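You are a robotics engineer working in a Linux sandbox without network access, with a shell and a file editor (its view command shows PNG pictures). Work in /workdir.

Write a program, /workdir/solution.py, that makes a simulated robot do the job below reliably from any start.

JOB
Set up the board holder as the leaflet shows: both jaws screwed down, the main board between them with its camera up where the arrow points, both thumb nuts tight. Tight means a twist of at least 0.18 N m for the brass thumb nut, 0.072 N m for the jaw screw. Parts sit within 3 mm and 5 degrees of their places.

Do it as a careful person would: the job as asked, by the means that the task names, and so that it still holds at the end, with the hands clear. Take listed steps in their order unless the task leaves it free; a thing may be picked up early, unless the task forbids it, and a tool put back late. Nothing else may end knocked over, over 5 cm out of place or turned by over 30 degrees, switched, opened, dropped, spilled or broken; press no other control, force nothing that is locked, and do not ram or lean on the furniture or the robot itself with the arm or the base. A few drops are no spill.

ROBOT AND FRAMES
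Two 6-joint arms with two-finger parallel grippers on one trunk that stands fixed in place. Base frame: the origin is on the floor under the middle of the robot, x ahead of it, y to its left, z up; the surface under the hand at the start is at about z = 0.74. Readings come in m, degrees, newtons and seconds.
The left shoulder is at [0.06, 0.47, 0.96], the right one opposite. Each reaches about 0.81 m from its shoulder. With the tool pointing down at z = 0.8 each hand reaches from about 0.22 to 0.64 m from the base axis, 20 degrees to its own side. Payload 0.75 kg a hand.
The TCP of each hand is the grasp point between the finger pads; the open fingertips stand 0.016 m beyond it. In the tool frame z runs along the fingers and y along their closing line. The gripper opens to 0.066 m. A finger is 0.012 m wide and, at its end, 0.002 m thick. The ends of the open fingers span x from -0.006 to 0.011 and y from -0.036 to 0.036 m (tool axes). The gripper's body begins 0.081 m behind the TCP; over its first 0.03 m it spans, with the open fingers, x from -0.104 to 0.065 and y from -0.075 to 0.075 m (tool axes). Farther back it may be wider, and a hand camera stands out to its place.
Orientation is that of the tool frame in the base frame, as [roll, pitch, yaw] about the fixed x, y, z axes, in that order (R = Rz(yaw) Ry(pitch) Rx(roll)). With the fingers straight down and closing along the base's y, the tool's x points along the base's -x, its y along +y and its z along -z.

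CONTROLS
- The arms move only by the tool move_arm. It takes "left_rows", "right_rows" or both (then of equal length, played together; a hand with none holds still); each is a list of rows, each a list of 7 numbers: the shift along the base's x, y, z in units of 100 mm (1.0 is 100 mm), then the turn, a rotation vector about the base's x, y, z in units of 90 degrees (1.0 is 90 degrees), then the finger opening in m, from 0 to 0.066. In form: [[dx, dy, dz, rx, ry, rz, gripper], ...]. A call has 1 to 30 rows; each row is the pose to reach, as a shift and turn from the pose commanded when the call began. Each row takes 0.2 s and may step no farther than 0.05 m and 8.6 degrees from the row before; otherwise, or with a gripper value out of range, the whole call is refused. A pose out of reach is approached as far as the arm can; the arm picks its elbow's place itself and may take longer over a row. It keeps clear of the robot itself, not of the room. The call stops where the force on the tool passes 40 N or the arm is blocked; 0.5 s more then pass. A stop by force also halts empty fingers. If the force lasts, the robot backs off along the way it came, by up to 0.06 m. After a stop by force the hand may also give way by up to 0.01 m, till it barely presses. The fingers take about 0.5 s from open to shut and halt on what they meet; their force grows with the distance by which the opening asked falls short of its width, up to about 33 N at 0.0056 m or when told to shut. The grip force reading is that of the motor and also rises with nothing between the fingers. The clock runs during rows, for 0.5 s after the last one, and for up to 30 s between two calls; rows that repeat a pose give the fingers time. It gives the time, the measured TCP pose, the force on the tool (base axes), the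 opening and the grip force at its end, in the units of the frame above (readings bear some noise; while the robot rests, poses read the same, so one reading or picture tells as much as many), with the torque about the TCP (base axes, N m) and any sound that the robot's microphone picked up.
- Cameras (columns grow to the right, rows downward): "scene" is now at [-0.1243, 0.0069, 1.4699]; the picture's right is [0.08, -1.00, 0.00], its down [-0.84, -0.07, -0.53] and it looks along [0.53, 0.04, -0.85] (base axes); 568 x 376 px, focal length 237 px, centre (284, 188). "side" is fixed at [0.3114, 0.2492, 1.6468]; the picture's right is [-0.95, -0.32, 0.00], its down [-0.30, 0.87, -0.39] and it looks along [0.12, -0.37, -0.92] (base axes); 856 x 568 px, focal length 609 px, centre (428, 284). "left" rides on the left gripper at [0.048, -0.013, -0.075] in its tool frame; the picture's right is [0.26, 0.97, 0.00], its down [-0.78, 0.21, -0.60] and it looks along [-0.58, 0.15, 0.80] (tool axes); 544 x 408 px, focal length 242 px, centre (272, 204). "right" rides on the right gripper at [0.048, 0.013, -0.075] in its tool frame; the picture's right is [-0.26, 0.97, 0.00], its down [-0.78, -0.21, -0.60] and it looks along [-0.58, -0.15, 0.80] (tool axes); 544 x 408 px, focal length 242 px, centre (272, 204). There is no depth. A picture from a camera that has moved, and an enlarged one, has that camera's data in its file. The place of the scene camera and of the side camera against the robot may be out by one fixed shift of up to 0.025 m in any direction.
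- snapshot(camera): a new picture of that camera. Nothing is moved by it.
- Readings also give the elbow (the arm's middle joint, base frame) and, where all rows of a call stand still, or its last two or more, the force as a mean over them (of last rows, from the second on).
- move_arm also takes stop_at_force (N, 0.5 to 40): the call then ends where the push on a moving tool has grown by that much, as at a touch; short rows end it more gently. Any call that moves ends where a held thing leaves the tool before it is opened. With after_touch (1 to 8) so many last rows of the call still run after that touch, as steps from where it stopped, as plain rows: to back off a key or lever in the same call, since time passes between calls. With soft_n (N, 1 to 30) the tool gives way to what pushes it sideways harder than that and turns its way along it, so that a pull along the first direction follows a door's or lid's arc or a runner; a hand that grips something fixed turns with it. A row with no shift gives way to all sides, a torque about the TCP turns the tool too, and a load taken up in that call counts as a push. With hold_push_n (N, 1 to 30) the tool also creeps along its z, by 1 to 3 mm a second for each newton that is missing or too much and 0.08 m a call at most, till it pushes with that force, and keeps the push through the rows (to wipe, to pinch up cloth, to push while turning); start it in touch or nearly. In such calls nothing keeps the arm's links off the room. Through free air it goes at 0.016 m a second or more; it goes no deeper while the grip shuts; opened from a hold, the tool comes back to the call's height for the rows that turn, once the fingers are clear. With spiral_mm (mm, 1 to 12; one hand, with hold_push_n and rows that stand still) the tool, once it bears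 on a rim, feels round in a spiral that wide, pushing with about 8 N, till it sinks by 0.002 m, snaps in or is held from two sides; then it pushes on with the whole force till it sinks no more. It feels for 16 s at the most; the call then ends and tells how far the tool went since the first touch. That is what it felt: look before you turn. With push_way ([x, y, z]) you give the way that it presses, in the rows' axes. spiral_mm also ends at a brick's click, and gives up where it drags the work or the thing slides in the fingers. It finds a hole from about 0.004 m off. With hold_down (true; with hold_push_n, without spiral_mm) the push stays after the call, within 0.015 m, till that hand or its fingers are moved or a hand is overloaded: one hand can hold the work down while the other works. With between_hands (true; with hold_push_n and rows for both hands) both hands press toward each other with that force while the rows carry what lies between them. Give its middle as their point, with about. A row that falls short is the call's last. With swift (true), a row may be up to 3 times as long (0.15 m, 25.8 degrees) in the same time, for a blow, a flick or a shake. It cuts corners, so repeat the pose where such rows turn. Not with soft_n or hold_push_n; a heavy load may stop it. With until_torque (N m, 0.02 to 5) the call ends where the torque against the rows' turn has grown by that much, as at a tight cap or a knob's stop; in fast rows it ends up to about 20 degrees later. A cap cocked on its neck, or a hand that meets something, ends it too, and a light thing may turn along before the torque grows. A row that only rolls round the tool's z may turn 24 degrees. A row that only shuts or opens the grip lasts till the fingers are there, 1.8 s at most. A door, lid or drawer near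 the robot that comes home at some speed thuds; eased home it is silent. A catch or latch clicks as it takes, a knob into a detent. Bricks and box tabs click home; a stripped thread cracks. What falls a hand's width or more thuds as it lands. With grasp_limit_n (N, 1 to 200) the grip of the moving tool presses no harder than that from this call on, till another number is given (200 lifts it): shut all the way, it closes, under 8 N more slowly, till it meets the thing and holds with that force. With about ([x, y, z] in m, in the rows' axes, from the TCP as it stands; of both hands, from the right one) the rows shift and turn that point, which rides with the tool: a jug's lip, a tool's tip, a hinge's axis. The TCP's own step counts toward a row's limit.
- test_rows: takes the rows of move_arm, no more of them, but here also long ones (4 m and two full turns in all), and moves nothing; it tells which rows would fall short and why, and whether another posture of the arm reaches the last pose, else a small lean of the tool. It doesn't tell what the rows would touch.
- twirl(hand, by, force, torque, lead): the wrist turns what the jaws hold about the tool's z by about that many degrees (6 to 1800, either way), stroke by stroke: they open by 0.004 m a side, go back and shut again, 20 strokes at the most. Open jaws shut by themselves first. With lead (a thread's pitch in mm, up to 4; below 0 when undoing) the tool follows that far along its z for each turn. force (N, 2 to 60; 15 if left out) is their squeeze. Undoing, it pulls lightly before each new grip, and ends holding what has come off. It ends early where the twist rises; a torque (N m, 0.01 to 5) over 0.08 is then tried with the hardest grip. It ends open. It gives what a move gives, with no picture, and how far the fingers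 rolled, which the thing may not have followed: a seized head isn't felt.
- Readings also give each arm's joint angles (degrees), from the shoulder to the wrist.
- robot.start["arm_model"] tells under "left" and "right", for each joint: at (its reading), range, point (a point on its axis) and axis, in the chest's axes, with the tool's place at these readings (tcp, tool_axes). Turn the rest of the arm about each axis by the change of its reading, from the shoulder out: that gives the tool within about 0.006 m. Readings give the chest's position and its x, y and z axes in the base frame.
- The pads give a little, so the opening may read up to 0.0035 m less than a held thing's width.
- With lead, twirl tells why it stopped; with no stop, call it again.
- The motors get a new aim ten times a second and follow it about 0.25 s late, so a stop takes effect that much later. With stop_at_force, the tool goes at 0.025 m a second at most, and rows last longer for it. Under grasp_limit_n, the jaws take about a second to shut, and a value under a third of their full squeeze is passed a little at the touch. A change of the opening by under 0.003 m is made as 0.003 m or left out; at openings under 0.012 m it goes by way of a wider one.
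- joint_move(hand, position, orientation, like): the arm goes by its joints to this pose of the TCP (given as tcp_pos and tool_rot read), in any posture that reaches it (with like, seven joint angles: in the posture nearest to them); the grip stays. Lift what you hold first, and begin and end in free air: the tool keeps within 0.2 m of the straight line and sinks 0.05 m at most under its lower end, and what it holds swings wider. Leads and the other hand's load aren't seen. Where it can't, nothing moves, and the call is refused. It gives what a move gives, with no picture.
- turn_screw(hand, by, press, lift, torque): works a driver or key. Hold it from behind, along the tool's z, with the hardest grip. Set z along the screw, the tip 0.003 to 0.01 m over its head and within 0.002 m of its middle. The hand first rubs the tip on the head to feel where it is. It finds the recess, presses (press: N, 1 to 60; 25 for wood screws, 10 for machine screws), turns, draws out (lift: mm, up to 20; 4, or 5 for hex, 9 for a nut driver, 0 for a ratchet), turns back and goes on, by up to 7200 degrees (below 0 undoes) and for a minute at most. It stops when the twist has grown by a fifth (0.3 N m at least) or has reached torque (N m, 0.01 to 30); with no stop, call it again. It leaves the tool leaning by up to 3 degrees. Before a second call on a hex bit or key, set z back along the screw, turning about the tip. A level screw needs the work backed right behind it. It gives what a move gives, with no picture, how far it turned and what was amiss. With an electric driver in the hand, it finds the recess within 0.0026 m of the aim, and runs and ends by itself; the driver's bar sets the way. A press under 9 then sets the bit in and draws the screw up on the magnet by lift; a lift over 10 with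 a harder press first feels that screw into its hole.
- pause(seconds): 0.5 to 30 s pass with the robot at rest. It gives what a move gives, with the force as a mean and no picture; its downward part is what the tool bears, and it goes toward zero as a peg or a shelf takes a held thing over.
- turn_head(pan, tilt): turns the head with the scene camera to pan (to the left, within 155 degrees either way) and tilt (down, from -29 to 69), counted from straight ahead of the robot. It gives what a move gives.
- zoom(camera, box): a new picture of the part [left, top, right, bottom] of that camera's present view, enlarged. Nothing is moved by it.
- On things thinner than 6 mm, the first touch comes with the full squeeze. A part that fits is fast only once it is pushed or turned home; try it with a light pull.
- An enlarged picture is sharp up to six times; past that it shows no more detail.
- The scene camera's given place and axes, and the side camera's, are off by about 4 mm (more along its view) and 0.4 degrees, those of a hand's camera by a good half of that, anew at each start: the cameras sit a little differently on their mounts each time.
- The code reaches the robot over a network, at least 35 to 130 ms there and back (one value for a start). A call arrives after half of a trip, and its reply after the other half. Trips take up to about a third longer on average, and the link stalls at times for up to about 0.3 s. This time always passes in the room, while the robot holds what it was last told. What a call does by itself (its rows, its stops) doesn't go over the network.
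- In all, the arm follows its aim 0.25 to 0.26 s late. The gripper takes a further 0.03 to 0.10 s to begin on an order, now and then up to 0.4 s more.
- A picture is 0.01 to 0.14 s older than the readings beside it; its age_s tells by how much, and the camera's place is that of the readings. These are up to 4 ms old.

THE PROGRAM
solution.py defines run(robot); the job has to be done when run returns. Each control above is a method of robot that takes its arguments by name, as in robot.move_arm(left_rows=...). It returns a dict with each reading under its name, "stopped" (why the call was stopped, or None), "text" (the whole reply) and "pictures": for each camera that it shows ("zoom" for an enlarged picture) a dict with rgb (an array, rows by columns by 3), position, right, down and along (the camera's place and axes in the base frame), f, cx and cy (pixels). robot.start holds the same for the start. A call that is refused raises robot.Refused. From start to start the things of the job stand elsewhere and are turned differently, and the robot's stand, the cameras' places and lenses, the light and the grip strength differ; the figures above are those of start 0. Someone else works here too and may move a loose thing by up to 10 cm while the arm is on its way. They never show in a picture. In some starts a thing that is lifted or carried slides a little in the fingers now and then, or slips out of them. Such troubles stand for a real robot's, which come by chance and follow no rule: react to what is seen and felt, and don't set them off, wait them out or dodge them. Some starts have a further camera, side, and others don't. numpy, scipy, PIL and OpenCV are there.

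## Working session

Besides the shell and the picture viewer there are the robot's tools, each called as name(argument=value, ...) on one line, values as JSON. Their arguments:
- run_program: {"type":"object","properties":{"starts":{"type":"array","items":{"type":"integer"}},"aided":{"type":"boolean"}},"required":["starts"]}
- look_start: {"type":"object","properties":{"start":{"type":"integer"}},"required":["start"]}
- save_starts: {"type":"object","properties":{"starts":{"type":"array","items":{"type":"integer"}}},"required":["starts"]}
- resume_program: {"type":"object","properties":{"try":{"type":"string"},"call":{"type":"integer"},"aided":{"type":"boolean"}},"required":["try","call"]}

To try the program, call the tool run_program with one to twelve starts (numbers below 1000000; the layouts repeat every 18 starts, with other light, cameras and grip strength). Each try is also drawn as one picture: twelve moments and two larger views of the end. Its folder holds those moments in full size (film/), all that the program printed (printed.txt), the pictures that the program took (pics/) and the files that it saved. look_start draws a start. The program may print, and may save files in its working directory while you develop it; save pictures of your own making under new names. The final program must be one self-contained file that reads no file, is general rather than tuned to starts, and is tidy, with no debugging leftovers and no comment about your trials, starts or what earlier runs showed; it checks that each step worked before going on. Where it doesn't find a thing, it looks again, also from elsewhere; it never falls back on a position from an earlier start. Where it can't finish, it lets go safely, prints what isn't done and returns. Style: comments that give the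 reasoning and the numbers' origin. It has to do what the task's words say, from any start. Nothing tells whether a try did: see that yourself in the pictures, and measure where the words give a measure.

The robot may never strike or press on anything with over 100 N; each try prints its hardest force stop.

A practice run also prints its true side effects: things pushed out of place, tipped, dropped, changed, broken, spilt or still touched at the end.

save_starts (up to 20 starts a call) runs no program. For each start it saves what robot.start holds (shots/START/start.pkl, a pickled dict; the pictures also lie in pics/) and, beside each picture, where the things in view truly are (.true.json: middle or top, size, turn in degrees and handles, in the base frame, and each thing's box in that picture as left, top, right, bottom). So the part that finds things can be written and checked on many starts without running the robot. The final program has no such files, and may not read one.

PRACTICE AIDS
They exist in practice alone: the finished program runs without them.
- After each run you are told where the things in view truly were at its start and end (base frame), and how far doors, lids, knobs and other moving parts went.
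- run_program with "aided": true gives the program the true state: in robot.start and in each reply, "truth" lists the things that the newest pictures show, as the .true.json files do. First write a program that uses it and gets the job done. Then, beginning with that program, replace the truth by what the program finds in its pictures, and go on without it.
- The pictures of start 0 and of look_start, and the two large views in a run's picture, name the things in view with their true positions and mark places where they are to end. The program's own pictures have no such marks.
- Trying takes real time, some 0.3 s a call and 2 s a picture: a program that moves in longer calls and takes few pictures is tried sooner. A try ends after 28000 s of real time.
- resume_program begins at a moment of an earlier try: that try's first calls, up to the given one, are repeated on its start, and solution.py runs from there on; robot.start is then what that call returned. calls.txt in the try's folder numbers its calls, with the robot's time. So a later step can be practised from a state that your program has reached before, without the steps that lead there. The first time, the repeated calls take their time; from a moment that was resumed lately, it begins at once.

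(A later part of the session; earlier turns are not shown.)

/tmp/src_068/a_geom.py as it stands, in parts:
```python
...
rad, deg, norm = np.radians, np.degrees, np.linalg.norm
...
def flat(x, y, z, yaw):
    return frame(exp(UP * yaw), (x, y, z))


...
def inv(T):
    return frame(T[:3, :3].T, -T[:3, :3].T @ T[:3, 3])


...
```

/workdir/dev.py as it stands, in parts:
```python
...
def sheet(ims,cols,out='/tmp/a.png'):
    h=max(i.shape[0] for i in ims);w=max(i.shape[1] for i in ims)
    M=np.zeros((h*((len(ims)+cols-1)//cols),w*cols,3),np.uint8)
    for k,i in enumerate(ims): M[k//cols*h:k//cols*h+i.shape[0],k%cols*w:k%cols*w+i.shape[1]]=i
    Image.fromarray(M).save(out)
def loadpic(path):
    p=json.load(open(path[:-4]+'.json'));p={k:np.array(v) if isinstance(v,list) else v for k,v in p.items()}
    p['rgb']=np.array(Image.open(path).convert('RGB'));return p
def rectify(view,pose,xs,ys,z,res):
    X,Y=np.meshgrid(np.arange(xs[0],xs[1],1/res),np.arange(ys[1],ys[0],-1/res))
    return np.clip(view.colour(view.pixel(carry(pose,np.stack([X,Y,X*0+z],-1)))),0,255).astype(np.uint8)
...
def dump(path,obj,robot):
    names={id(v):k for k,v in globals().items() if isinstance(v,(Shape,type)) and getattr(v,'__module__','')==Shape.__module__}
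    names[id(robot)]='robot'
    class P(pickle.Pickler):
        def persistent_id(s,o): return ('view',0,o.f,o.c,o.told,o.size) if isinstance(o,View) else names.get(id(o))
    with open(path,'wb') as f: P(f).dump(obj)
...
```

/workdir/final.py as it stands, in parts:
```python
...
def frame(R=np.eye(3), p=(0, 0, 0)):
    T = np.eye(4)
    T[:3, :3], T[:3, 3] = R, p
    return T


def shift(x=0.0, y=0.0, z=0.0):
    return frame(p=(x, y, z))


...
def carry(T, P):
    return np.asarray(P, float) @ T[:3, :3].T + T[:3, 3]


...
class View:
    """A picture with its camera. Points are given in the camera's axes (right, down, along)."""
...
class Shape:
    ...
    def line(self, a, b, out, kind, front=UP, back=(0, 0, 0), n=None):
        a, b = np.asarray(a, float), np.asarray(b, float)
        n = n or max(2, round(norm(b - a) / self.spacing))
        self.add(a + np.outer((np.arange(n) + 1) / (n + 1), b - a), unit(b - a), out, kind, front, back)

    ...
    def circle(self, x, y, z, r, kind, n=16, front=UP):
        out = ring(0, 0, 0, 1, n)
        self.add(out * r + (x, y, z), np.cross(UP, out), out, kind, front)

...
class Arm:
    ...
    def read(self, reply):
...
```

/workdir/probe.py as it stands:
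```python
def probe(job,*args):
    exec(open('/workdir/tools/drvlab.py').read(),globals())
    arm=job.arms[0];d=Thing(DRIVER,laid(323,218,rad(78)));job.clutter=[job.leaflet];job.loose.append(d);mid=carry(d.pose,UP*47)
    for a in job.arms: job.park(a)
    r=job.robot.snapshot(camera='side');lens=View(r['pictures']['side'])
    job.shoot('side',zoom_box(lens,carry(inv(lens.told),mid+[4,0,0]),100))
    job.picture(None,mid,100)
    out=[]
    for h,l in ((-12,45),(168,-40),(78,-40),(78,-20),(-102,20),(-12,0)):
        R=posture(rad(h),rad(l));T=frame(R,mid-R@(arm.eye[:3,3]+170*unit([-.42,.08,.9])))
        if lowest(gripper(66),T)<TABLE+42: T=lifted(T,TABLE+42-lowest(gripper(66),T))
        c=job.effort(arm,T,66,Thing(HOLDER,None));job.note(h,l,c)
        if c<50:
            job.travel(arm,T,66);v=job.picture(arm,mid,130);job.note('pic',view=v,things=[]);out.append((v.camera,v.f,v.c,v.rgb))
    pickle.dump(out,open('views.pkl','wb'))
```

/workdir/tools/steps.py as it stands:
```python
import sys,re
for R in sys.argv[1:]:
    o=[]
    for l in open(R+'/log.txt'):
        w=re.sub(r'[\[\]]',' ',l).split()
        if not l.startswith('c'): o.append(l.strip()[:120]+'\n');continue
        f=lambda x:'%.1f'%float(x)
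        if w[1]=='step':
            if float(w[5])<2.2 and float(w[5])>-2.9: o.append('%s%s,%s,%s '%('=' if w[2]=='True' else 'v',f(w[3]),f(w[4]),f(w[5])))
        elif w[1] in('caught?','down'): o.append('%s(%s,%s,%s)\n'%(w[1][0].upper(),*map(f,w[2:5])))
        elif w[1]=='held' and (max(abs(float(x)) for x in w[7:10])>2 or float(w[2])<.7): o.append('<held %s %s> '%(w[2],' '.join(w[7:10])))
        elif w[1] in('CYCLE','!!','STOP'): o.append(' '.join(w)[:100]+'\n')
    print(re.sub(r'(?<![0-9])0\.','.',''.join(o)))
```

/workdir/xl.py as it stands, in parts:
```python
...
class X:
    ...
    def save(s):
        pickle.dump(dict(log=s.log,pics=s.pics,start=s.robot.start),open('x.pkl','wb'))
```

View /tmp/a.png

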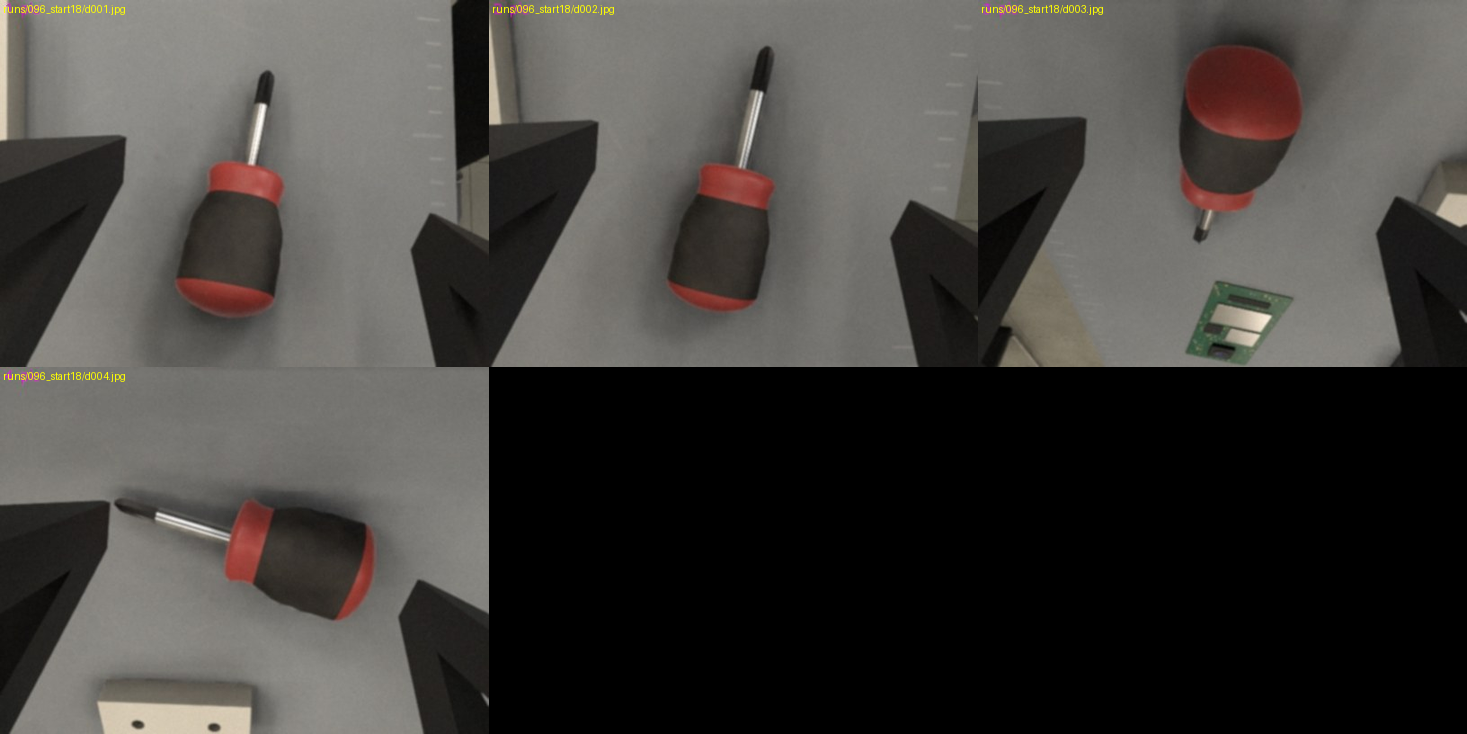

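```bash
cd /workdir; rm -f /tmp/a.png; cat src/a_geom.py | sed -n 95,141p; python - <<'E'
exec(open('dev.py').read())
v=View(loadpic('runs/096_start18/pics/996_zoom.png'));print(v.told[:3,3],v.f)
pose=inv(v.told)@flat(328,217,0,rad(78))
im=rectify(v,pose,(-60,60),(-30,30),754,10)
for x in range(0,1200,100): cv2.line(im,(x,0),(x,600),(0,255,0),1)
for y in range(0,600,100): cv2.line(im,(0,y),(1200,y),(0,255,0),1)
Image.fromarray(im).save('/tmp/a.png')
E
```

```text
def corners(xs, ys, zs):
    return np.array([[x, y, z] for x in xs for y in ys for z in zs], float)


class Solid:
    """A convex body, for telling what it hides and how near something comes to it."""

    def __init__(self, points):
        self.points = np.asarray(points, float)
        self.planes = np.unique(ConvexHull(self.points).equations.round(5), axis=0)
        self.middle = self.points.mean(0)
        self.radius = norm(self.points - self.middle, axis=1).max()

    def cloud(self):
        """Points along its edges, 5 mm apart at most."""
        pairs = {tuple(sorted(face[[i, i - 1]])) for face in ConvexHull(self.points).simplices for i in range(3)}
        return np.vstack([np.linspace(*self.points[[a, b]], int(norm(self.points[a] - self.points[b]) / 5) + 2)
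                          for a, b in pairs])

    def hides(self, eye, P, grow):
        a = self.planes[:, :3] @ eye + self.planes[:, 3] - grow
        b = P @ self.planes[:, :3].T + self.planes[:, 3] - grow
        t = a / np.where(np.abs(a - b) < 1e-9, 1e-9, a - b)
        enter = np.where((a > 0) & (b <= 0), t, 0).max(1)
        leave = np.where((a <= 0) & (b > 0), t, 1).min(1)
        return (enter < leave) & ~((a > 0) & (b > 0)).any(1)

    def distance(self, P):
        return (P @ self.planes[:, :3].T + self.planes[:, 3]).max(-1)


def lowest(solids, T):
    return min(carry(T, solid.points)[:, 2].min() for solid in solids)


def clearance(solids, A, others, B, enough=15.0):
    """The least distance between two sets of solids at the poses A and B, up to enough."""
    M, least = inv(B) @ A, enough
    for a in solids:
        middle = carry(M, a.middle)
        for b in others:
            if norm(middle - b.middle) - b.radius - a.radius < least and b.distance(middle) - a.radius < least:
                least = min(least, b.distance(carry(M, a.cloud)).min(), a.distance(carry(inv(M), b.cloud)).min())
    return least
[ 382.9 -170.8 1704. ] 3721.9
```

View /tmp/a.png

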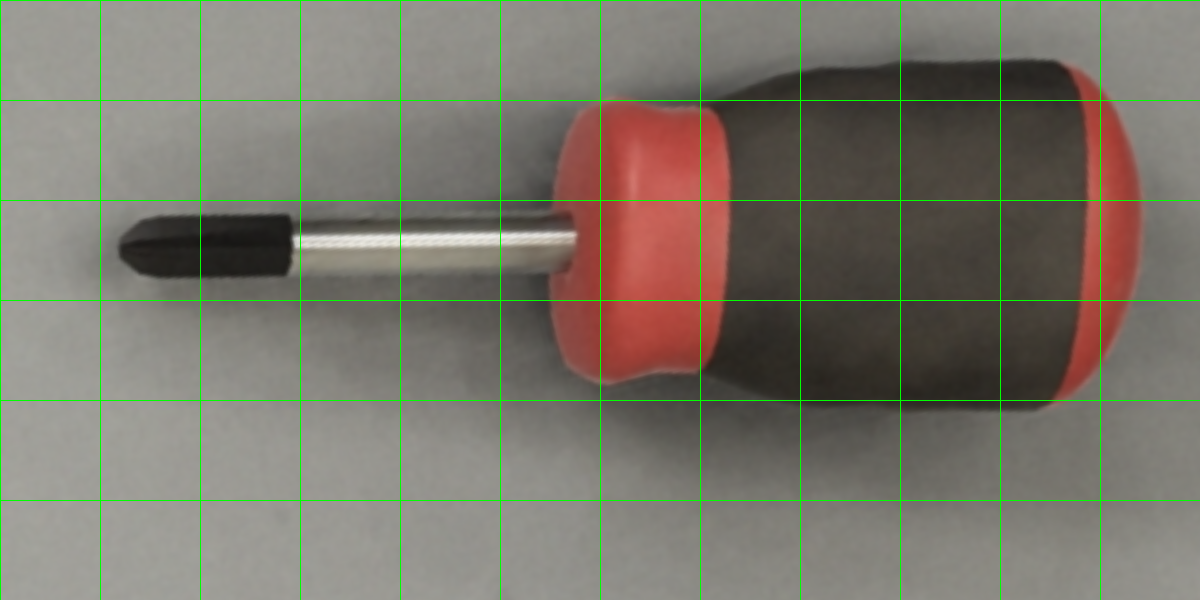

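```bash
cd /workdir; rm -f /tmp/a.png; cat > tools/drvfit.py <<'E'
exec(open('/workdir/dev.py').read())
from scipy.optimize import least_squares
from scipy.spatial import ConvexHull
views=[(c,f,cc,rgb) for c,f,cc,rgb in pickle.load(open('runs/096_start18/views.pkl','rb'))]
for n in (996,997):
    v=View(loadpic('runs/096_start18/pics/%d_zoom.png'%n));views.append((v.told,v.f,v.c,v.rgb))
def rings(p):
    a=np.arange(40)*np.pi/20;n=p[0];e=p[1];rr=(abs(np.cos(a))**n+abs(np.sin(a))**n)**(-1/n)
    sq=np.c_[np.cos(a)*rr*e,np.sin(a)*rr,0*a];ro=np.c_[np.cos(a),np.sin(a),0*a]
    L=p[2];zs=np.array([44,45,47,49,52,56,60,64,68,74,80,85,88,91,93.5,95])*L/95
    H=[sq*w+UP*z for z,w in zip(zs,np.r_[9,p[3:17],2.5])]
    S=[ro*r+UP*z for z,r in ((0,.6),(p[17],p[18]),(45,p[18]))]
    return S,H,zs
def pose(p): return flat(p[0],p[1],p[2],p[3])@frame(exp([0,np.pi/2-p[4],0]))@frame(exp([0,0,p[5]]))@shift(z=-47.5)
def polys(p,T,view):
    c,f,cc,_=view;S,H,_=rings(p);out=[]
    for R in (S,H):
        U=[(lambda P:cc+f*P[:,:2]/P[:,2:])(carry(inv(c)@T,r)) for r in R]
        out+=[np.r_[a,b] for a,b in zip(U,U[1:])]
    return out
def dist(P,pts):
    d=[]
    for q in P:
        e=ConvexHull(q).equations;d.append((pts@e[:,:2].T+e[:,2]).max(1))
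    return np.min(d,0)
p0=np.r_[2.8,.95,95,11.5,13.5,14,13.3,13.2,15,16.5,17,17.3,17.4,17.4,16.5,13.5,8.5,4,2.95]
q0=np.r_[328,217,753.5,rad(78),rad(6),0]
off=np.zeros((len(views),3))
def T_of(q,o): return shift(*o)@pose(q)
cont=[]
for k,view in enumerate(views):
    rgb=view[3];r,g,b=np.moveaxis(rgb,-1,0);s=rgb.sum(-1);mat=np.median(s[s>.6*np.median(s)])
    red=(r-g)/(s+20)>.09
    lab=cv2.connectedComponentsWithStats(red.astype(np.uint8));ys,xs=np.nonzero(red)
    best=None
    c=view[0];sc=view[1]/norm(c[:3,3]-[328,217,753])
    near=np.zeros(s.shape,np.uint8)
    m=(red|(s<.52*mat)).astype(np.uint8)
    # centre by the red parts
    for dx in np.arange(-12,13,1.5):
        for dy in np.arange(-12,13,1.5):
            near[:]=0
            for P in polys(p0,T_of(q0,[dx,dy,0]),view): cv2.fillConvexPoly(near,cv2.convexHull(P.astype(np.int32)),1)
            sco=(near&m).sum()+2*(near&red).sum()
            if best is None or sco>best[0]: best=(sco,dx,dy)
    off[k,:2]=best[1:]
    mm=cv2.morphologyEx(m,cv2.MORPH_CLOSE,np.ones((5,5)))
    cs=np.vstack([c[:,0] for c in cv2.findContours(cv2.resize(mm*255,None,fx=2,fy=2,interpolation=cv2.INTER_LINEAR)//128,cv2.RETR_EXTERNAL,cv2.CHAIN_APPROX_NONE)[0]])/2+.25
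    cs=cs[np.abs(dist(polys(p0,T_of(q0,off[k]),view),cs))<2.5*sc];cs=cs[::max(1,len(cs)//250)];cont.append((cs,sc))
def res(x):
    p,q,o=x[:19],x[19:25],x[25:].reshape(-1,3)
    r=[(dist(polys(p,T_of(q,o[k]),v),cont[k][0])+.25)/cont[k][1] for k,v in enumerate(views)]
    H=np.vstack(rings(p)[1]);low=carry(pose(q),H)[:,2].min()
    return np.r_[np.concatenate(r),(o/[4,4,2]*.6).ravel(),(low-740)*3,(p[3:17]-p0[3:17])*.15]
x=least_squares(res,np.r_[p0,q0,off.ravel()],loss='soft_l1',f_scale=.3,max_nfev=25,x_scale=np.r_[.3,.03,np.ones(17),1,1,1,.02,.02,.05,np.ones(18)],diff_step=None).x
p,q,o=x[:19],x[19:25],x[25:].reshape(-1,3)
print('n,e,L',p[:3]);print(np.c_[rings(p)[2],np.r_[9,p[3:17],2.5]].T,p[17:]);print(q[:3],deg(q[3:]));print(o.T,np.median(np.abs(res(x))))
W=carry(pose(q),np.vstack(rings(p)[0]+rings(p)[1]));print(W[:,2].max(),pose(q)[:3,3])
ims=[]
for k,v in enumerate(views):
    im=np.clip(v[3],0,255).astype(np.uint8).copy();near=np.zeros((im.shape[0]*4,im.shape[1]*4),np.uint8)
    T=T_of(q,o[k])
    for P in polys(p,T,v): cv2.fillConvexPoly(near,cv2.convexHull((P*4).astype(np.int32)),1)
    c=cv2.findContours(near,cv2.RETR_EXTERNAL,cv2.CHAIN_APPROX_NONE)[0][0][:,0][::12]/4
    S,H,zs=rings(p)
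    for z in (15,54,86):
        R=S[1]*[1,1,0]+UP*z if z<20 else H[0]*[1,1,0]/9*np.interp(z,zs,np.r_[9,p[3:17],2.5])+UP*z
        P=carry(inv(v[0])@T,R);c=np.r_[c,v[2]+v[1]*P[:,:2]/P[:,2:]]
    lo=np.maximum(c.min(0)-15,0).astype(int);hi=(c.max(0)+15).astype(int);s=480/max(hi-lo)
    im=cv2.resize(im[lo[1]:hi[1],lo[0]:hi[0]],None,fx=s,fy=s)
    for u in (c-lo)*s: cv2.circle(im,tuple(((u-.5)*16).astype(int)),12,(0,255,0),-1,cv2.LINE_AA,4)
    ims.append(im)
sheet(ims,3);pickle.dump((x,views),open('/tmp/drvfit.pkl','wb'))
E
time python tools/drvfit.py
```

```text
/workdir/tools/drvfit.py:8: RuntimeWarning: divide by zero encountered in power
  a=np.arange(40)*np.pi/20;n=p[0];e=p[1];rr=(abs(np.cos(a))**n+abs(np.sin(a))**n)**(-1/n)
/workdir/tools/drvfit.py:9: RuntimeWarning: invalid value encountered in multiply
  sq=np.c_[np.cos(a)*rr*e,np.sin(a)*rr,0*a];ro=np.c_[np.cos(a),np.sin(a),0*a]
Traceback (most recent call last):
  File "/workdir/tools/drvfit.py", line 55, in <module>
    x=least_squares(res,np.r_[p0,q0,off.ravel()],loss='soft_l1',f_scale=.3,max_nfev=25,x_scale=np.r_[.3,.03,np.ones(17),1,1,1,.02,.02,.05,np.ones(18)],diff_step=None).x
      ~~~~~~~~~~~~~^^^^^^^^^^^^^^^^^^^^^^^^^^^^^^^^^^^^^^^^^^^^^^^^^^^^^^^^^^^^^^^^^^^^^^^^^^^^^^^^^^^^^^^^^^^^^^^^^^^^^^^^^^^^^^^^^^^^^^^^^^^^^^^^^^^^^^^^^^^^^^^^^^^
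  File "/workdir/tools/drvfit.py", line 52, in res
    r=[(dist(polys(p,T_of(q,o[k]),v),cont[k][0])+.25)/cont[k][1] for k,v in enumerate(views)]
        ~~~~^^^^^^^^^^^^^^^^^^^^^^^^^^^^^^^^^^^^
  File "/workdir/tools/drvfit.py", line 24, in dist
    e=ConvexHull(q).equations;d.append((pts@e[:,:2].T+e[:,2]).max(1))
      ~~~~~~~~~~^^^
  File "scipy/spatial/_qhull.pyx", line 2492, in scipy.spatial._qhull.ConvexHull.__init__
  File "scipy/spatial/_qhull.pyx", line 284, in scipy.spatial._qhull._Qhull.__init__
ValueError: Points cannot contain NaN

real	0m4.392s
user	0m4.511s
sys	0m0.125s
```

View /tmp/a.png

```text
The path /tmp/a.png does not exist. Please provide a valid path.
```

```bash
cd /workdir && ls && wc -l src/* && cat hook.py && cat tools/drvfit.py
```

```text
__pycache__
build.py
dev.py
final.py
hook.py
pics
probe.py
resume.txt
runs
shots
solution.py
src
start0
tools
xl.py
   141 src/a_geom.py
   231 src/b_edges.py
   131 src/c_parts.py
   240 src/d_arm.py
   116 src/e_bench.py
   289 src/f_survey.py
   259 src/g_plan.py
   441 src/h_hands.py
   197 src/i_job.py
  2045 total
"""development logging and checkpoints around the source parts"""
exec(open('/workdir/dev.py').read())
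import traceback
_n=[0];_log=open('log.txt','w');_t0=time.time();_calls=[0,0.0]
def _fmt(w):
    if isinstance(w,np.ndarray) and w.shape==(6,): w=w*[1,1,1,57.3,57.3,57.3]
    if isinstance(w,np.ndarray): return '['+' '.join('%.2f'%x if abs(w).max()<.9 else '%.1f'%x for x in w.ravel())+']'
    if isinstance(w,(float,np.floating)): return '%.2f'%w
    if isinstance(w,(list,tuple)): return '('+' '.join(map(_fmt,w))+')'
    return str(w)[:300]
def _note(self,*words,view=None,things=()):
    if words[0]=='survey': words=('survey',' '.join('%s(%d,%d,%d)'%(n[-3:],*p) for n,p in words[1]))
    line=' '.join(map(_fmt,words))
    if view is not None:
        _n[0]+=1;line+=' #%d'%_n[0]
        im=draw(view,[(t.shape,inv(view.camera)@p,self.hiders(view,t)) for t,p in things],text='%d %s'%(_n[0],words[0]))
        Image.fromarray(im).save('d%03d.jpg'%_n[0],quality=88)
    _log.write('c%d %s\n'%(_calls[0],line));_log.flush()
Planner.note=_note
_call=Bench.call
def call(self,control,**a):
    r=_call(self,control,**a);_calls[0]+=1;_calls[1]=r.get('clock',_calls[1]);globals()['LAST']=r
    if r.get('stopped') and 'torque' not in r['stopped']: _note(self,'STOP',r['stopped'])
    if 'truth' in r: globals()['TRUTH']=r['truth']
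    return r
Bench.call=call
_reg=Bench.register
def register(self,view,span=0):
    old=view.arm.pose;g=_reg(self,view,span);self.note('reg',view.arm.side[0],g,gap(view.arm.pose,old),HL(view.arm.pose),**({} if g else dict(view=view,things=[(self.holder,self.holder.pose)])));return g
Bench.register=register
def _save(self,name,args):
    dump('ck%d_%s.pkl'%(_calls[0],name),(self,name,args,_calls[0]),self.robot)
def _wrap(name):
    f=getattr(Job,name)
    def g(self,*a,**k):
        self.note('==',name,*[x.side if isinstance(x,Arm) else x.shape.name if isinstance(x,Thing) else x.name if isinstance(x,Shape) else HL(a[1].pose@x.pose) if isinstance(x,Grasp) else x.pose[:3,3] if isinstance(x,Seat) else x for x in a],'t=%d/%d'%(_calls[1],time.time()-_t0))
        if name in('mount','put','tighten'): _save(self,name,a)
        try: return f(self,*a,**k)
        except Trouble as e: self.note('!!',name,e);raise
    setattr(Job,name,g)
for _m in('mount','pick','put','tighten','calibrate','sits','scan'): _wrap(_m)
_run=run
def run(robot):
    try:
        if robot.start.get('clock',1)==0: _run(robot)
        else:
            path=open('/workdir/resume.txt').read().strip()
            job,name,args,_calls[0]=undump(path,robot)
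            if os.path.exists('/workdir/probe.py'):
                exec(open('/workdir/probe.py').read(),globals());probe(job,*args)
            else:
                if name=='tighten': job.tighten(*args);job.todo.pop(0)
                job.finish()
    except BaseException: s=traceback.format_exc();_log.write(s);print(s[-350:])
    _log.write('end t=%d/%d\n'%(_calls[1],time.time()-_t0));_log.flush()
_drive=Arm.drive;_moves=open('moves.txt','w')
def drive(self,angles,grips=None,pressing=False,**o):
    q0,g0,l0=self.q,self.goal,self.lag
    r=_drive(self,angles,grips,pressing,**o)
    _moves.write(json.dumps([_calls[0],self.side,bool(pressing),bool(r['stopped']),len(angles),bool(self.held)]+[np.round(deg(v),3).tolist() for v in(q0,g0,l0,self.goal,self.lag,self.q,self.play(self.q))]+[self.twist])+'\n');_moves.flush()
    return r
Arm.drive=drive
if os.path.exists('/workdir/steps.py'): exec(open('/workdir/steps.py').read())
exec(open('/workdir/dev.py').read())
from scipy.optimize import least_squares
from scipy.spatial import ConvexHull
views=[(c,f,cc,rgb) for c,f,cc,rgb in pickle.load(open('runs/096_start18/views.pkl','rb'))]
for n in (996,997):
    v=View(loadpic('runs/096_start18/pics/%d_zoom.png'%n));views.append((v.told,v.f,v.c,v.rgb))
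def rings(p):
    a=np.arange(40)*np.pi/20;n=p[0];e=p[1];rr=(abs(np.cos(a))**n+abs(np.sin(a))**n)**(-1/n)
    sq=np.c_[np.cos(a)*rr*e,np.sin(a)*rr,0*a];ro=np.c_[np.cos(a),np.sin(a),0*a]
    L=p[2];zs=np.array([44,45,47,49,52,56,60,64,68,74,80,85,88,91,93.5,95])*L/95
    H=[sq*w+UP*z for z,w in zip(zs,np.r_[9,p[3:17],2.5])]
    S=[ro*r+UP*z for z,r in ((0,.6),(p[17],p[18]),(45,p[18]))]
    return S,H,zs
def pose(p): return flat(p[0],p[1],p[2],p[3])@frame(exp([0,np.pi/2-p[4],0]))@frame(exp([0,0,p[5]]))@shift(z=-47.5)
def polys(p,T,view):
    c,f,cc,_=view;S,H,_=rings(p);out=[]
    for R in (S,H):
        U=[(lambda P:cc+f*P[:,:2]/P[:,2:])(carry(inv(c)@T,r)) for r in R]
        out+=[np.r_[a,b] for a,b in zip(U,U[1:])]
    return out
def dist(P,pts):
    d=[]
    for q in P:
        e=ConvexHull(q).equations;d.append((pts@e[:,:2].T+e[:,2]).max(1))
    return np.min(d,0)
p0=np.r_[2.8,.95,95,11.5,13.5,14,13.3,13.2,15,16.5,17,17.3,17.4,17.4,16.5,13.5,8.5,4,2.95]
q0=np.r_[328,217,753.5,rad(78),rad(6),0]
off=np.zeros((len(views),3))
def T_of(q,o): return shift(*o)@pose(q)
cont=[]
for k,view in enumerate(views):
    rgb=view[3];r,g,b=np.moveaxis(rgb,-1,0);s=rgb.sum(-1);mat=np.median(s[s>.6*np.median(s)])
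    red=(r-g)/(s+20)>.09
    lab=cv2.connectedComponentsWithStats(red.astype(np.uint8));ys,xs=np.nonzero(red)
    best=None
    c=view[0];sc=view[1]/norm(c[:3,3]-[328,217,753])
    near=np.zeros(s.shape,np.uint8)
    m=(red|(s<.52*mat)).astype(np.uint8)
    # centre by the red parts
    for dx in np.arange(-12,13,1.5):
        for dy in np.arange(-12,13,1.5):
            near[:]=0
            for P in polys(p0,T_of(q0,[dx,dy,0]),view): cv2.fillConvexPoly(near,cv2.convexHull(P.astype(np.int32)),1)
            sco=(near&m).sum()+2*(near&red).sum()
            if best is None or sco>best[0]: best=(sco,dx,dy)
    off[k,:2]=best[1:]
    mm=cv2.morphologyEx(m,cv2.MORPH_CLOSE,np.ones((5,5)))
    cs=np.vstack([c[:,0] for c in cv2.findContours(cv2.resize(mm*255,None,fx=2,fy=2,interpolation=cv2.INTER_LINEAR)//128,cv2.RETR_EXTERNAL,cv2.CHAIN_APPROX_NONE)[0]])/2+.25
    cs=cs[np.abs(dist(polys(p0,T_of(q0,off[k]),view),cs))<2.5*sc];cs=cs[::max(1,len(cs)//250)];cont.append((cs,sc))
def res(x):
    p,q,o=x[:19],x[19:25],x[25:].reshape(-1,3)
    r=[(dist(polys(p,T_of(q,o[k]),v),cont[k][0])+.25)/cont[k][1] for k,v in enumerate(views)]
    H=np.vstack(rings(p)[1]);low=carry(pose(q),H)[:,2].min()
    return np.r_[np.concatenate(r),(o/[4,4,2]*.6).ravel(),(low-740)*3,(p[3:17]-p0[3:17])*.15]
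x=least_squares(res,np.r_[p0,q0,off.ravel()],loss='soft_l1',f_scale=.3,max_nfev=25,x_scale=np.r_[.3,.03,np.ones(17),1,1,1,.02,.02,.05,np.ones(18)],diff_step=None).x
p,q,o=x[:19],x[19:25],x[25:].reshape(-1,3)
print('n,e,L',p[:3]);print(np.c_[rings(p)[2],np.r_[9,p[3:17],2.5]].T,p[17:]);print(q[:3],deg(q[3:]));print(o.T,np.median(np.abs(res(x))))
W=carry(pose(q),np.vstack(rings(p)[0]+rings(p)[1]));print(W[:,2].max(),pose(q)[:3,3])
ims=[]
for k,v in enumerate(views):
    im=np.clip(v[3],0,255).astype(np.uint8).copy();near=np.zeros((im.shape[0]*4,im.shape[1]*4),np.uint8)
    T=T_of(q,o[k])
    for P in polys(p,T,v): cv2.fillConvexPoly(near,cv2.convexHull((P*4).astype(np.int32)),1)
    c=cv2.findContours(near,cv2.RETR_EXTERNAL,cv2.CHAIN_APPROX_NONE)[0][0][:,0][::12]/4
    S,H,zs=rings(p)
    for z in (15,54,86):
        R=S[1]*[1,1,0]+UP*z if z<20 else H[0]*[1,1,0]/9*np.interp(z,zs,np.r_[9,p[3:17],2.5])+UP*z
        P=carry(inv(v[0])@T,R);c=np.r_[c,v[2]+v[1]*P[:,:2]/P[:,2:]]
    lo=np.maximum(c.min(0)-15,0).astype(int);hi=(c.max(0)+15).astype(int);s=480/max(hi-lo)
    im=cv2.resize(im[lo[1]:hi[1],lo[0]:hi[0]],None,fx=s,fy=s)
    for u in (c-lo)*s: cv2.circle(im,tuple(((u-.5)*16).astype(int)),12,(0,255,0),-1,cv2.LINE_AA,4)
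    ims.append(im)
sheet(ims,3);pickle.dump((x,views),open('/tmp/drvfit.pkl','wb'))
```

```bash
cd /workdir && cat src/a_geom.py src/b_edges.py
```

```text
import functools

import cv2
import numpy as np
from scipy.spatial import ConvexHull
from scipy.spatial.transform import Rotation

# ----------------------------------------------------------------------------------------------
# Geometry. Lengths are in mm throughout, angles in radians unless a name says degrees.
# ----------------------------------------------------------------------------------------------

UP = np.array([0.0, 0.0, 1.0])
rad, deg, norm = np.radians, np.degrees, np.linalg.norm


class Trouble(Exception):
    """A step went wrong."""


def unit(v):
    return np.asarray(v, float) / (norm(v, axis=-1, keepdims=True) + 1e-12)


def exp(w):
    return cv2.Rodrigues(np.asarray(w, float))[0]


def log(R):
    return Rotation.from_matrix(R).as_rotvec()


def frame(R=np.eye(3), p=(0, 0, 0)):
    T = np.eye(4)
    T[:3, :3], T[:3, 3] = R, p
    return T


def shift(x=0.0, y=0.0, z=0.0):
    return frame(p=(x, y, z))


def flat(x, y, z, yaw):
    return frame(exp(UP * yaw), (x, y, z))


def lifted(T, mm):
    return shift(z=mm) @ T


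def inv(T):
    return frame(T[:3, :3].T, -T[:3, :3].T @ T[:3, 3])


def carry(T, P):
    return np.asarray(P, float) @ T[:3, :3].T + T[:3, 3]


def yaw_of(T):
    return np.arctan2(T[1, 0], T[0, 0])


def tilt_of(T):
    return np.arccos(np.clip(T[2, 2], -1, 1))


def wrap(a, period=2 * np.pi):
    return (a + period / 2) % period - period / 2


def nudge(T, d):
    """T shifted by d[:3] and turned about its own origin by d[3:], both in the outer axes."""
    return frame(exp(d[3:]) @ T[:3, :3], T[:3, 3] + d[:3])


def swung(T, turn, point):
    """T turned by a rotation vector about a point, both in the outer axes."""
    return frame(exp(turn), point) @ shift(*-np.asarray(point)) @ T


def gap(A, B):
    """The nudge that takes B to A."""
    return np.r_[A[:3, 3] - B[:3, 3], log(A[:3, :3] @ B[:3, :3].T)]


def about(a, b):
    """Turns a small nudge told about the point a into the same one told about b."""
    M = np.eye(6)
    M[:3, 3:] = np.cross(np.eye(3), b - a).T
    return M


def ring(x, y, z, r, n=12):
    a = np.arange(n) * 2 * np.pi / n
    return np.c_[x + r * np.cos(a), y + r * np.sin(a), np.full(n, float(z))]


def corners(xs, ys, zs):
    return np.array([[x, y, z] for x in xs for y in ys for z in zs], float)


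class Solid:
    """A convex body, for telling what it hides and how near something comes to it."""

    def __init__(self, points):
        self.points = np.asarray(points, float)
        self.planes = np.unique(ConvexHull(self.points).equations.round(5), axis=0)
        self.middle = self.points.mean(0)
        self.radius = norm(self.points - self.middle, axis=1).max()

    def cloud(self):
        """Points along its edges, 5 mm apart at most."""
        pairs = {tuple(sorted(face[[i, i - 1]])) for face in ConvexHull(self.points).simplices for i in range(3)}
        return np.vstack([np.linspace(*self.points[[a, b]], int(norm(self.points[a] - self.points[b]) / 5) + 2)
                          for a, b in pairs])

    def hides(self, eye, P, grow):
        a = self.planes[:, :3] @ eye + self.planes[:, 3] - grow
        b = P @ self.planes[:, :3].T + self.planes[:, 3] - grow
        t = a / np.where(np.abs(a - b) < 1e-9, 1e-9, a - b)
        enter = np.where((a > 0) & (b <= 0), t, 0).max(1)
        leave = np.where((a <= 0) & (b > 0), t, 1).min(1)
        return (enter < leave) & ~((a > 0) & (b > 0)).any(1)

    def distance(self, P):
        return (P @ self.planes[:, :3].T + self.planes[:, 3]).max(-1)


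def lowest(solids, T):
    return min(carry(T, solid.points)[:, 2].min() for solid in solids)


def clearance(solids, A, others, B, enough=15.0):
    """The least distance between two sets of solids at the poses A and B, up to enough."""
    M, least = inv(B) @ A, enough
    for a in solids:
        middle = carry(M, a.middle)
        for b in others:
            if norm(middle - b.middle) - b.radius - a.radius < least and b.distance(middle) - a.radius < least:
                least = min(least, b.distance(carry(M, a.cloud)).min(), a.distance(carry(inv(M), b.cloud)).min())
    return least


# ----------------------------------------------------------------------------------------------
# Pictures, and fitting the edges of a known shape to them
# ----------------------------------------------------------------------------------------------

ANY, DARK, LIGHT, BLUE, GREEN, WARM, BARE = range(7)   # what an edge has on its inner side


def tints(rgb):
    """How strongly each kind shows; ratios, so that shade and brightness hardly count."""
    r, g, b = rgb[..., 0], rgb[..., 1], rgb[..., 2]
    total = r + g + b + 20
    light, blue, green = 0.5 * np.log(total), (b - r) / total, (2 * g - r - b) / total
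    return np.stack([0 * total, -light, light, blue, green, -blue, -green], -1)


class View:
    """A picture with its camera. Points are given in the camera's axes (right, down, along)."""

    def __init__(self, picture):
        self.rgb = cv2.GaussianBlur(picture["rgb"].astype(np.float32), (0, 0), 0.7)
        self.f, self.c = picture["f"], np.array([picture["cx"], picture["cy"]], float)
        axes = np.array([picture[k] for k in ("right", "down", "along")]).T
        self.told = frame(Rotation.from_matrix(axes).as_matrix(), np.array(picture["position"]) * 1000)
        self.size = np.array(self.rgb.shape[1::-1])
        self.blockers = []   # (solid, its pose in the camera, margin): what is known to be in the way
        self.arm = None

    @property
    def camera(self):
        return self.arm.pose @ self.arm.eye if self.arm else self.told

    def pixel(self, P):
        return self.c + self.f * P[..., :2] / np.maximum(P[..., 2:], 1.0)

    def ray(self, uv):
        xy = (np.asarray(uv, float) - self.c) / self.f
        return np.concatenate([xy, np.ones_like(xy[..., :1])], -1)

    def colour(self, uv):
        uv = (uv - 0.5).astype(np.float32)
        return cv2.remap(self.rgb, uv[..., 0], uv[..., 1], cv2.INTER_LINEAR, borderMode=cv2.BORDER_REPLICATE)

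    def shows(self, P, others=()):
        uv = self.pixel(P)
        ok = (P[:, 2] > 10) & (uv > 4).all(1) & (uv < self.size - 4).all(1)
        for solid, pose, margin in [*self.blockers, *others]:
            back = inv(pose)
            ok[ok] = ~solid.hides(back[:3, 3], carry(back, P[ok]), margin)
        return ok


class Shape:
    """Edge samples of a part. Each has a place, a tangent, a way out of the part and a kind, and
    counts where its first face looks toward the eye and (for an outline) its second looks away."""

    def __init__(self, name="", spacing=2.0, rough=0.25):
        self.name, self.spacing, self.rough = name, spacing, rough   # between samples; how far edges may stray
        self.rows, self.posts, self.solids, self.table = [], [], [], None

    def add(self, P, tangent, out, kind, front=UP, back=(0, 0, 0)):
        parts = [np.broadcast_to(np.asarray(v, float), P.shape) for v in (P, tangent, out, front, back)]
        self.rows.append(np.c_[np.hstack(parts), np.full(len(P), kind)])
        self.table = None

    def line(self, a, b, out, kind, front=UP, back=(0, 0, 0), n=None):
        a, b = np.asarray(a, float), np.asarray(b, float)
        n = n or max(2, round(norm(b - a) / self.spacing))
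        self.add(a + np.outer((np.arange(n) + 1) / (n + 1), b - a), unit(b - a), out, kind, front, back)

    def patch(self, xy, z, kind):
        """A flat mark, its corners given anticlockwise."""
        P = np.c_[np.asarray(xy, float), np.full(len(xy), float(z))]
        for a, b in zip(P, np.roll(P, -1, 0)):
            self.line(a, b, np.cross(unit(b - a), UP), kind)

    def circle(self, x, y, z, r, kind, n=16, front=UP):
        out = ring(0, 0, 0, 1, n)
        self.add(out * r + (x, y, z), np.cross(UP, out), out, kind, front)

    def rim(self, z, r, face, kind, crease=None, n=24):
        """Where a round part's side meets its top (face 1) or its underside (face -1)."""
        out, end = ring(0, 0, 0, 1, n), UP * face
        P, along = out * r + UP * z, np.cross(UP, out)
        self.add(P, along, out + end, kind, end, out)
        self.add(P, along, out + end, kind, out, end)
        if crease is not None:
            self.add(P, along, out, crease, unit(out - 0.15 * end))

    def box(self, xs, ys, zs, kind, crease=ANY, inset=0.0, foot=True):
        """An upright box: its outline, and with crease the top's edges over the sides in view."""
        self.solids.append(Solid(corners(xs, ys, zs)))
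        xy = np.array([[xs[0], ys[0], 0], [xs[1], ys[0], 0], [xs[1], ys[1], 0], [xs[0], ys[1], 0]], float)
        low, high = UP * zs[0], UP * zs[1]
        for a, b in zip(xy, np.roll(xy, -1, 0)):
            along = unit(b - a)
            out, p, q = np.cross(along, UP), a + along * inset, b - along * inset
            self.line(p + high, q + high, out, kind, UP, out)
            if foot:
                self.line(p + low, q + low, out - UP, kind, out)
            if crease is not None:
                self.line(p + high, q + high, out, crease, unit(out - 0.15 * UP))
            if zs[1] - zs[0] > 8 and not inset:
                self.line(b + low, b + high, out + along, kind, out, along)
                self.line(b + low, b + high, out + along, kind, along, out)

    def post(self, x, y, r, z0, z1, kind, n=5, solid=True):
        """An upright cylinder, whose flanks depend on where it is seen from."""
        self.posts.append((x, y, r, np.linspace(z0, z1, n + 2)[1:-1], kind))
        if solid:
            self.solids.append(Solid(np.r_[ring(x, y, z0, r), ring(x, y, z1, r)]))

    def samples(self, eye):
        if self.table is None:
            self.table = np.vstack(self.rows) if self.rows else np.zeros((0, 16))
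        S = self.table
        look = unit(eye - S[:, :3])
        S = S[((S[:, 9:12] * look).sum(1) > 0.02) & ((S[:, 12:15] * look).sum(1) <= 0)]
        rows = [S[:, [0, 1, 2, 3, 4, 5, 6, 7, 8, 15]]]
        for x, y, r, zs, kind in self.posts:
            to = (eye - (x, y, 0)) * (1, 1, 0)
            c = r / max(norm(to), 1e-6)
            for side in (-1, 1) if c < 0.5 else ():
                out = unit(to) * c + side * np.cross(UP, unit(to)) * np.sqrt(1 - c * c)
                rows.append([[x + r * out[0], y + r * out[1], z, *UP, *out, kind] for z in zs])
        S = np.vstack(rows)
        for solid in self.solids:
            S = S[~solid.hides(eye, S[:, :3], -0.35)]
        return S


def find_edges(view, shape, pose, reach, others=()):
    """For each sample in view, the three best edges within reach pixels across it."""
    S = shape.samples(inv(pose)[:3, 3])
    S = S[view.shows(carry(pose, S[:, :3]), others)]
    if len(S) < 6:
        return None
    uv = view.pixel(carry(pose, S[:, :3]))
    along = unit(view.pixel(carry(pose, S[:, :3] + 0.1 * S[:, 3:6])) - uv)
    across = np.c_[along[:, 1], -along[:, 0]]
    outward = view.pixel(carry(pose, S[:, :3] + 0.1 * S[:, 6:9])) - uv
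    across *= np.where((across * outward).sum(1) < 0, -1, 1)[:, None]
    s = np.arange(-reach - 3, reach + 3.01, 0.5)
    line = uv[:, None] + s[:, None] * across[:, None]
    colours = sum(view.colour(line + k * along[:, None]) for k in (-1, 0, 1)) / 3
    step = norm(colours[:, 8:-4] - colours[:, 4:-8], axis=2)
    kind = S[:, 9].astype(int)
    tint = tints(colours)[np.arange(len(S)), :, kind]
    fall = tint[:, 1:-11] - tint[:, 11:-1]
    fitting = np.where(kind[:, None] == ANY, 1.0, np.clip(fall / 0.12, 0, 1))
    left, mid, right = step[:, :-2], step[:, 1:-1], step[:, 2:]
    score = np.where((mid > left) & (mid >= right) & (mid > 7), np.sqrt(mid) * fitting[:, 1:-1], 0)
    place = s[7:-7] + 0.25 * (left - right) / np.minimum(left - 2 * mid + right, -1e-6)
    best = np.argsort(-score, 1)[:, :3]
    score, place = np.take_along_axis(score, best, 1), np.take_along_axis(place, best, 1)
    place[(score < 0.45 * score[:, :1]) | (score < 1.5)] = 1e3
    return S, across, (across * uv).sum(1)[:, None] + place


def misfit(view, pose, found):
    """How far each sample lies from its nearest edge, and how a nudge of the pose changes that."""
    S, across, edges = found
    P = carry(pose, S[:, :3])
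    off = edges - (across * view.pixel(P)).sum(1)[:, None]
    off = off[np.arange(len(S)), np.abs(off).argmin(1)]
    G = view.f / P[:, 2:] * np.c_[across, -(across * P[:, :2]).sum(1) / P[:, 2]]
    return off, np.c_[G, np.cross(P - pose[:3, 3], G)]


class Fit:
    """A part's pose in a camera, the information of that pose, and the share of edges that agree."""

    def __init__(self, pose, info=np.zeros((6, 6)), share=0.0, count=0):
        self.pose, self.info, self.share, self.count = pose, info, share, count

    def worth(self):
        return self.share * self.count


def fit(view, shape, pose, reaches=(10, 5, 3, 2), prior=None, others=()):
    """Pulls the shape onto the picture's edges. The prior is a pose and its information."""
    mean, firm = prior or (pose, spread(30, 0.5))
    grain = max(1.0, shape.rough * view.f / norm(pose[:3, 3]))   # in pixels
    for reach in np.maximum(reaches, 2 * grain).round():
        found = find_edges(view, shape, pose, reach, others)
        if found is None:
            return Fit(pose)
        for width in np.maximum(1.5 * grain, reach * np.array([1.3, 1.0, 0.8, 0.6])):
            off, J = misfit(view, pose, found)
            # Neighbouring samples err together, so each counts for less than its own scatter says.
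            weight = np.clip(1 - (off / width) ** 2, 0, 1) ** 2 / max(0.8 * grain, width / 6) ** 2
            info = J.T @ (J * weight[:, None])
            pose = nudge(pose, np.linalg.solve(info + firm, J.T @ (weight * off) + firm @ gap(mean, pose)))
    agree = np.abs(misfit(view, pose, found)[0]) < grain
    return Fit(pose, info, agree.mean(), int(agree.sum()))


def spread(mm, turn, R=np.eye(3)):
    """The information of a pose that is uncertain by so much along and about the axes of R."""
    B = np.kron(np.eye(2), R)
    return B @ np.diag(1 / np.r_[np.broadcast_to(mm, 3), np.broadcast_to(turn, 3)] ** 2) @ B.T


def seek(view, shape, pose, span, prior=None, others=(), tries=3):
    """Fits a shape that may lie up to span pixels from where it is expected."""
    small = cv2.GaussianBlur(tints(view.rgb).astype(np.float32), (0, 0), 2.5)
    gy, gx = np.gradient(small, axis=(0, 1))
    steps = np.arange(-span, span + 1, 3.0)
    moves = np.stack(np.meshgrid(steps, steps), -1).reshape(-1, 2)
    guesses = []
    for roll in rad([-4, 0, 4]):
        turned = nudge(pose, np.r_[0, 0, 0, unit(pose[:3, 3]) * roll])
        found = find_edges(view, shape, turned, 2, others)
        if found is None:
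            continue
        S, across = found[0][::2], found[1][::2]
        uv = view.pixel(carry(turned, S[:, :3]))
        at = np.clip((uv + moves[:, None]).astype(int), 0, view.size - 1)
        kind = S[:, 9].astype(int)
        pick = (at[..., 1], at[..., 0], np.where(kind == ANY, LIGHT, kind))
        fall = -(gx[pick] * across[:, 0] + gy[pick] * across[:, 1])
        score = np.clip(np.where(kind == ANY, 0.5 * np.abs(fall), fall), -0.005, 0.025).sum(1)
        for _ in range(tries):
            k, middle = score.argmax(), uv.mean(0)
            swing = np.cross(unit(view.ray(middle)), unit(view.ray(middle + moves[k])))
            guesses.append((score[k], frame(exp(swing)) @ turned))
            score[norm(moves - moves[k], axis=1) < 9] = -1e9
    guesses.sort(key=lambda g: -g[0])
    fits = [fit(view, shape, g, (12, 8, 5, 3, 2), prior, others) for _, g in guesses[:tries + 2]]
    return max(fits, key=lambda f: f.count, default=Fit(pose))
```

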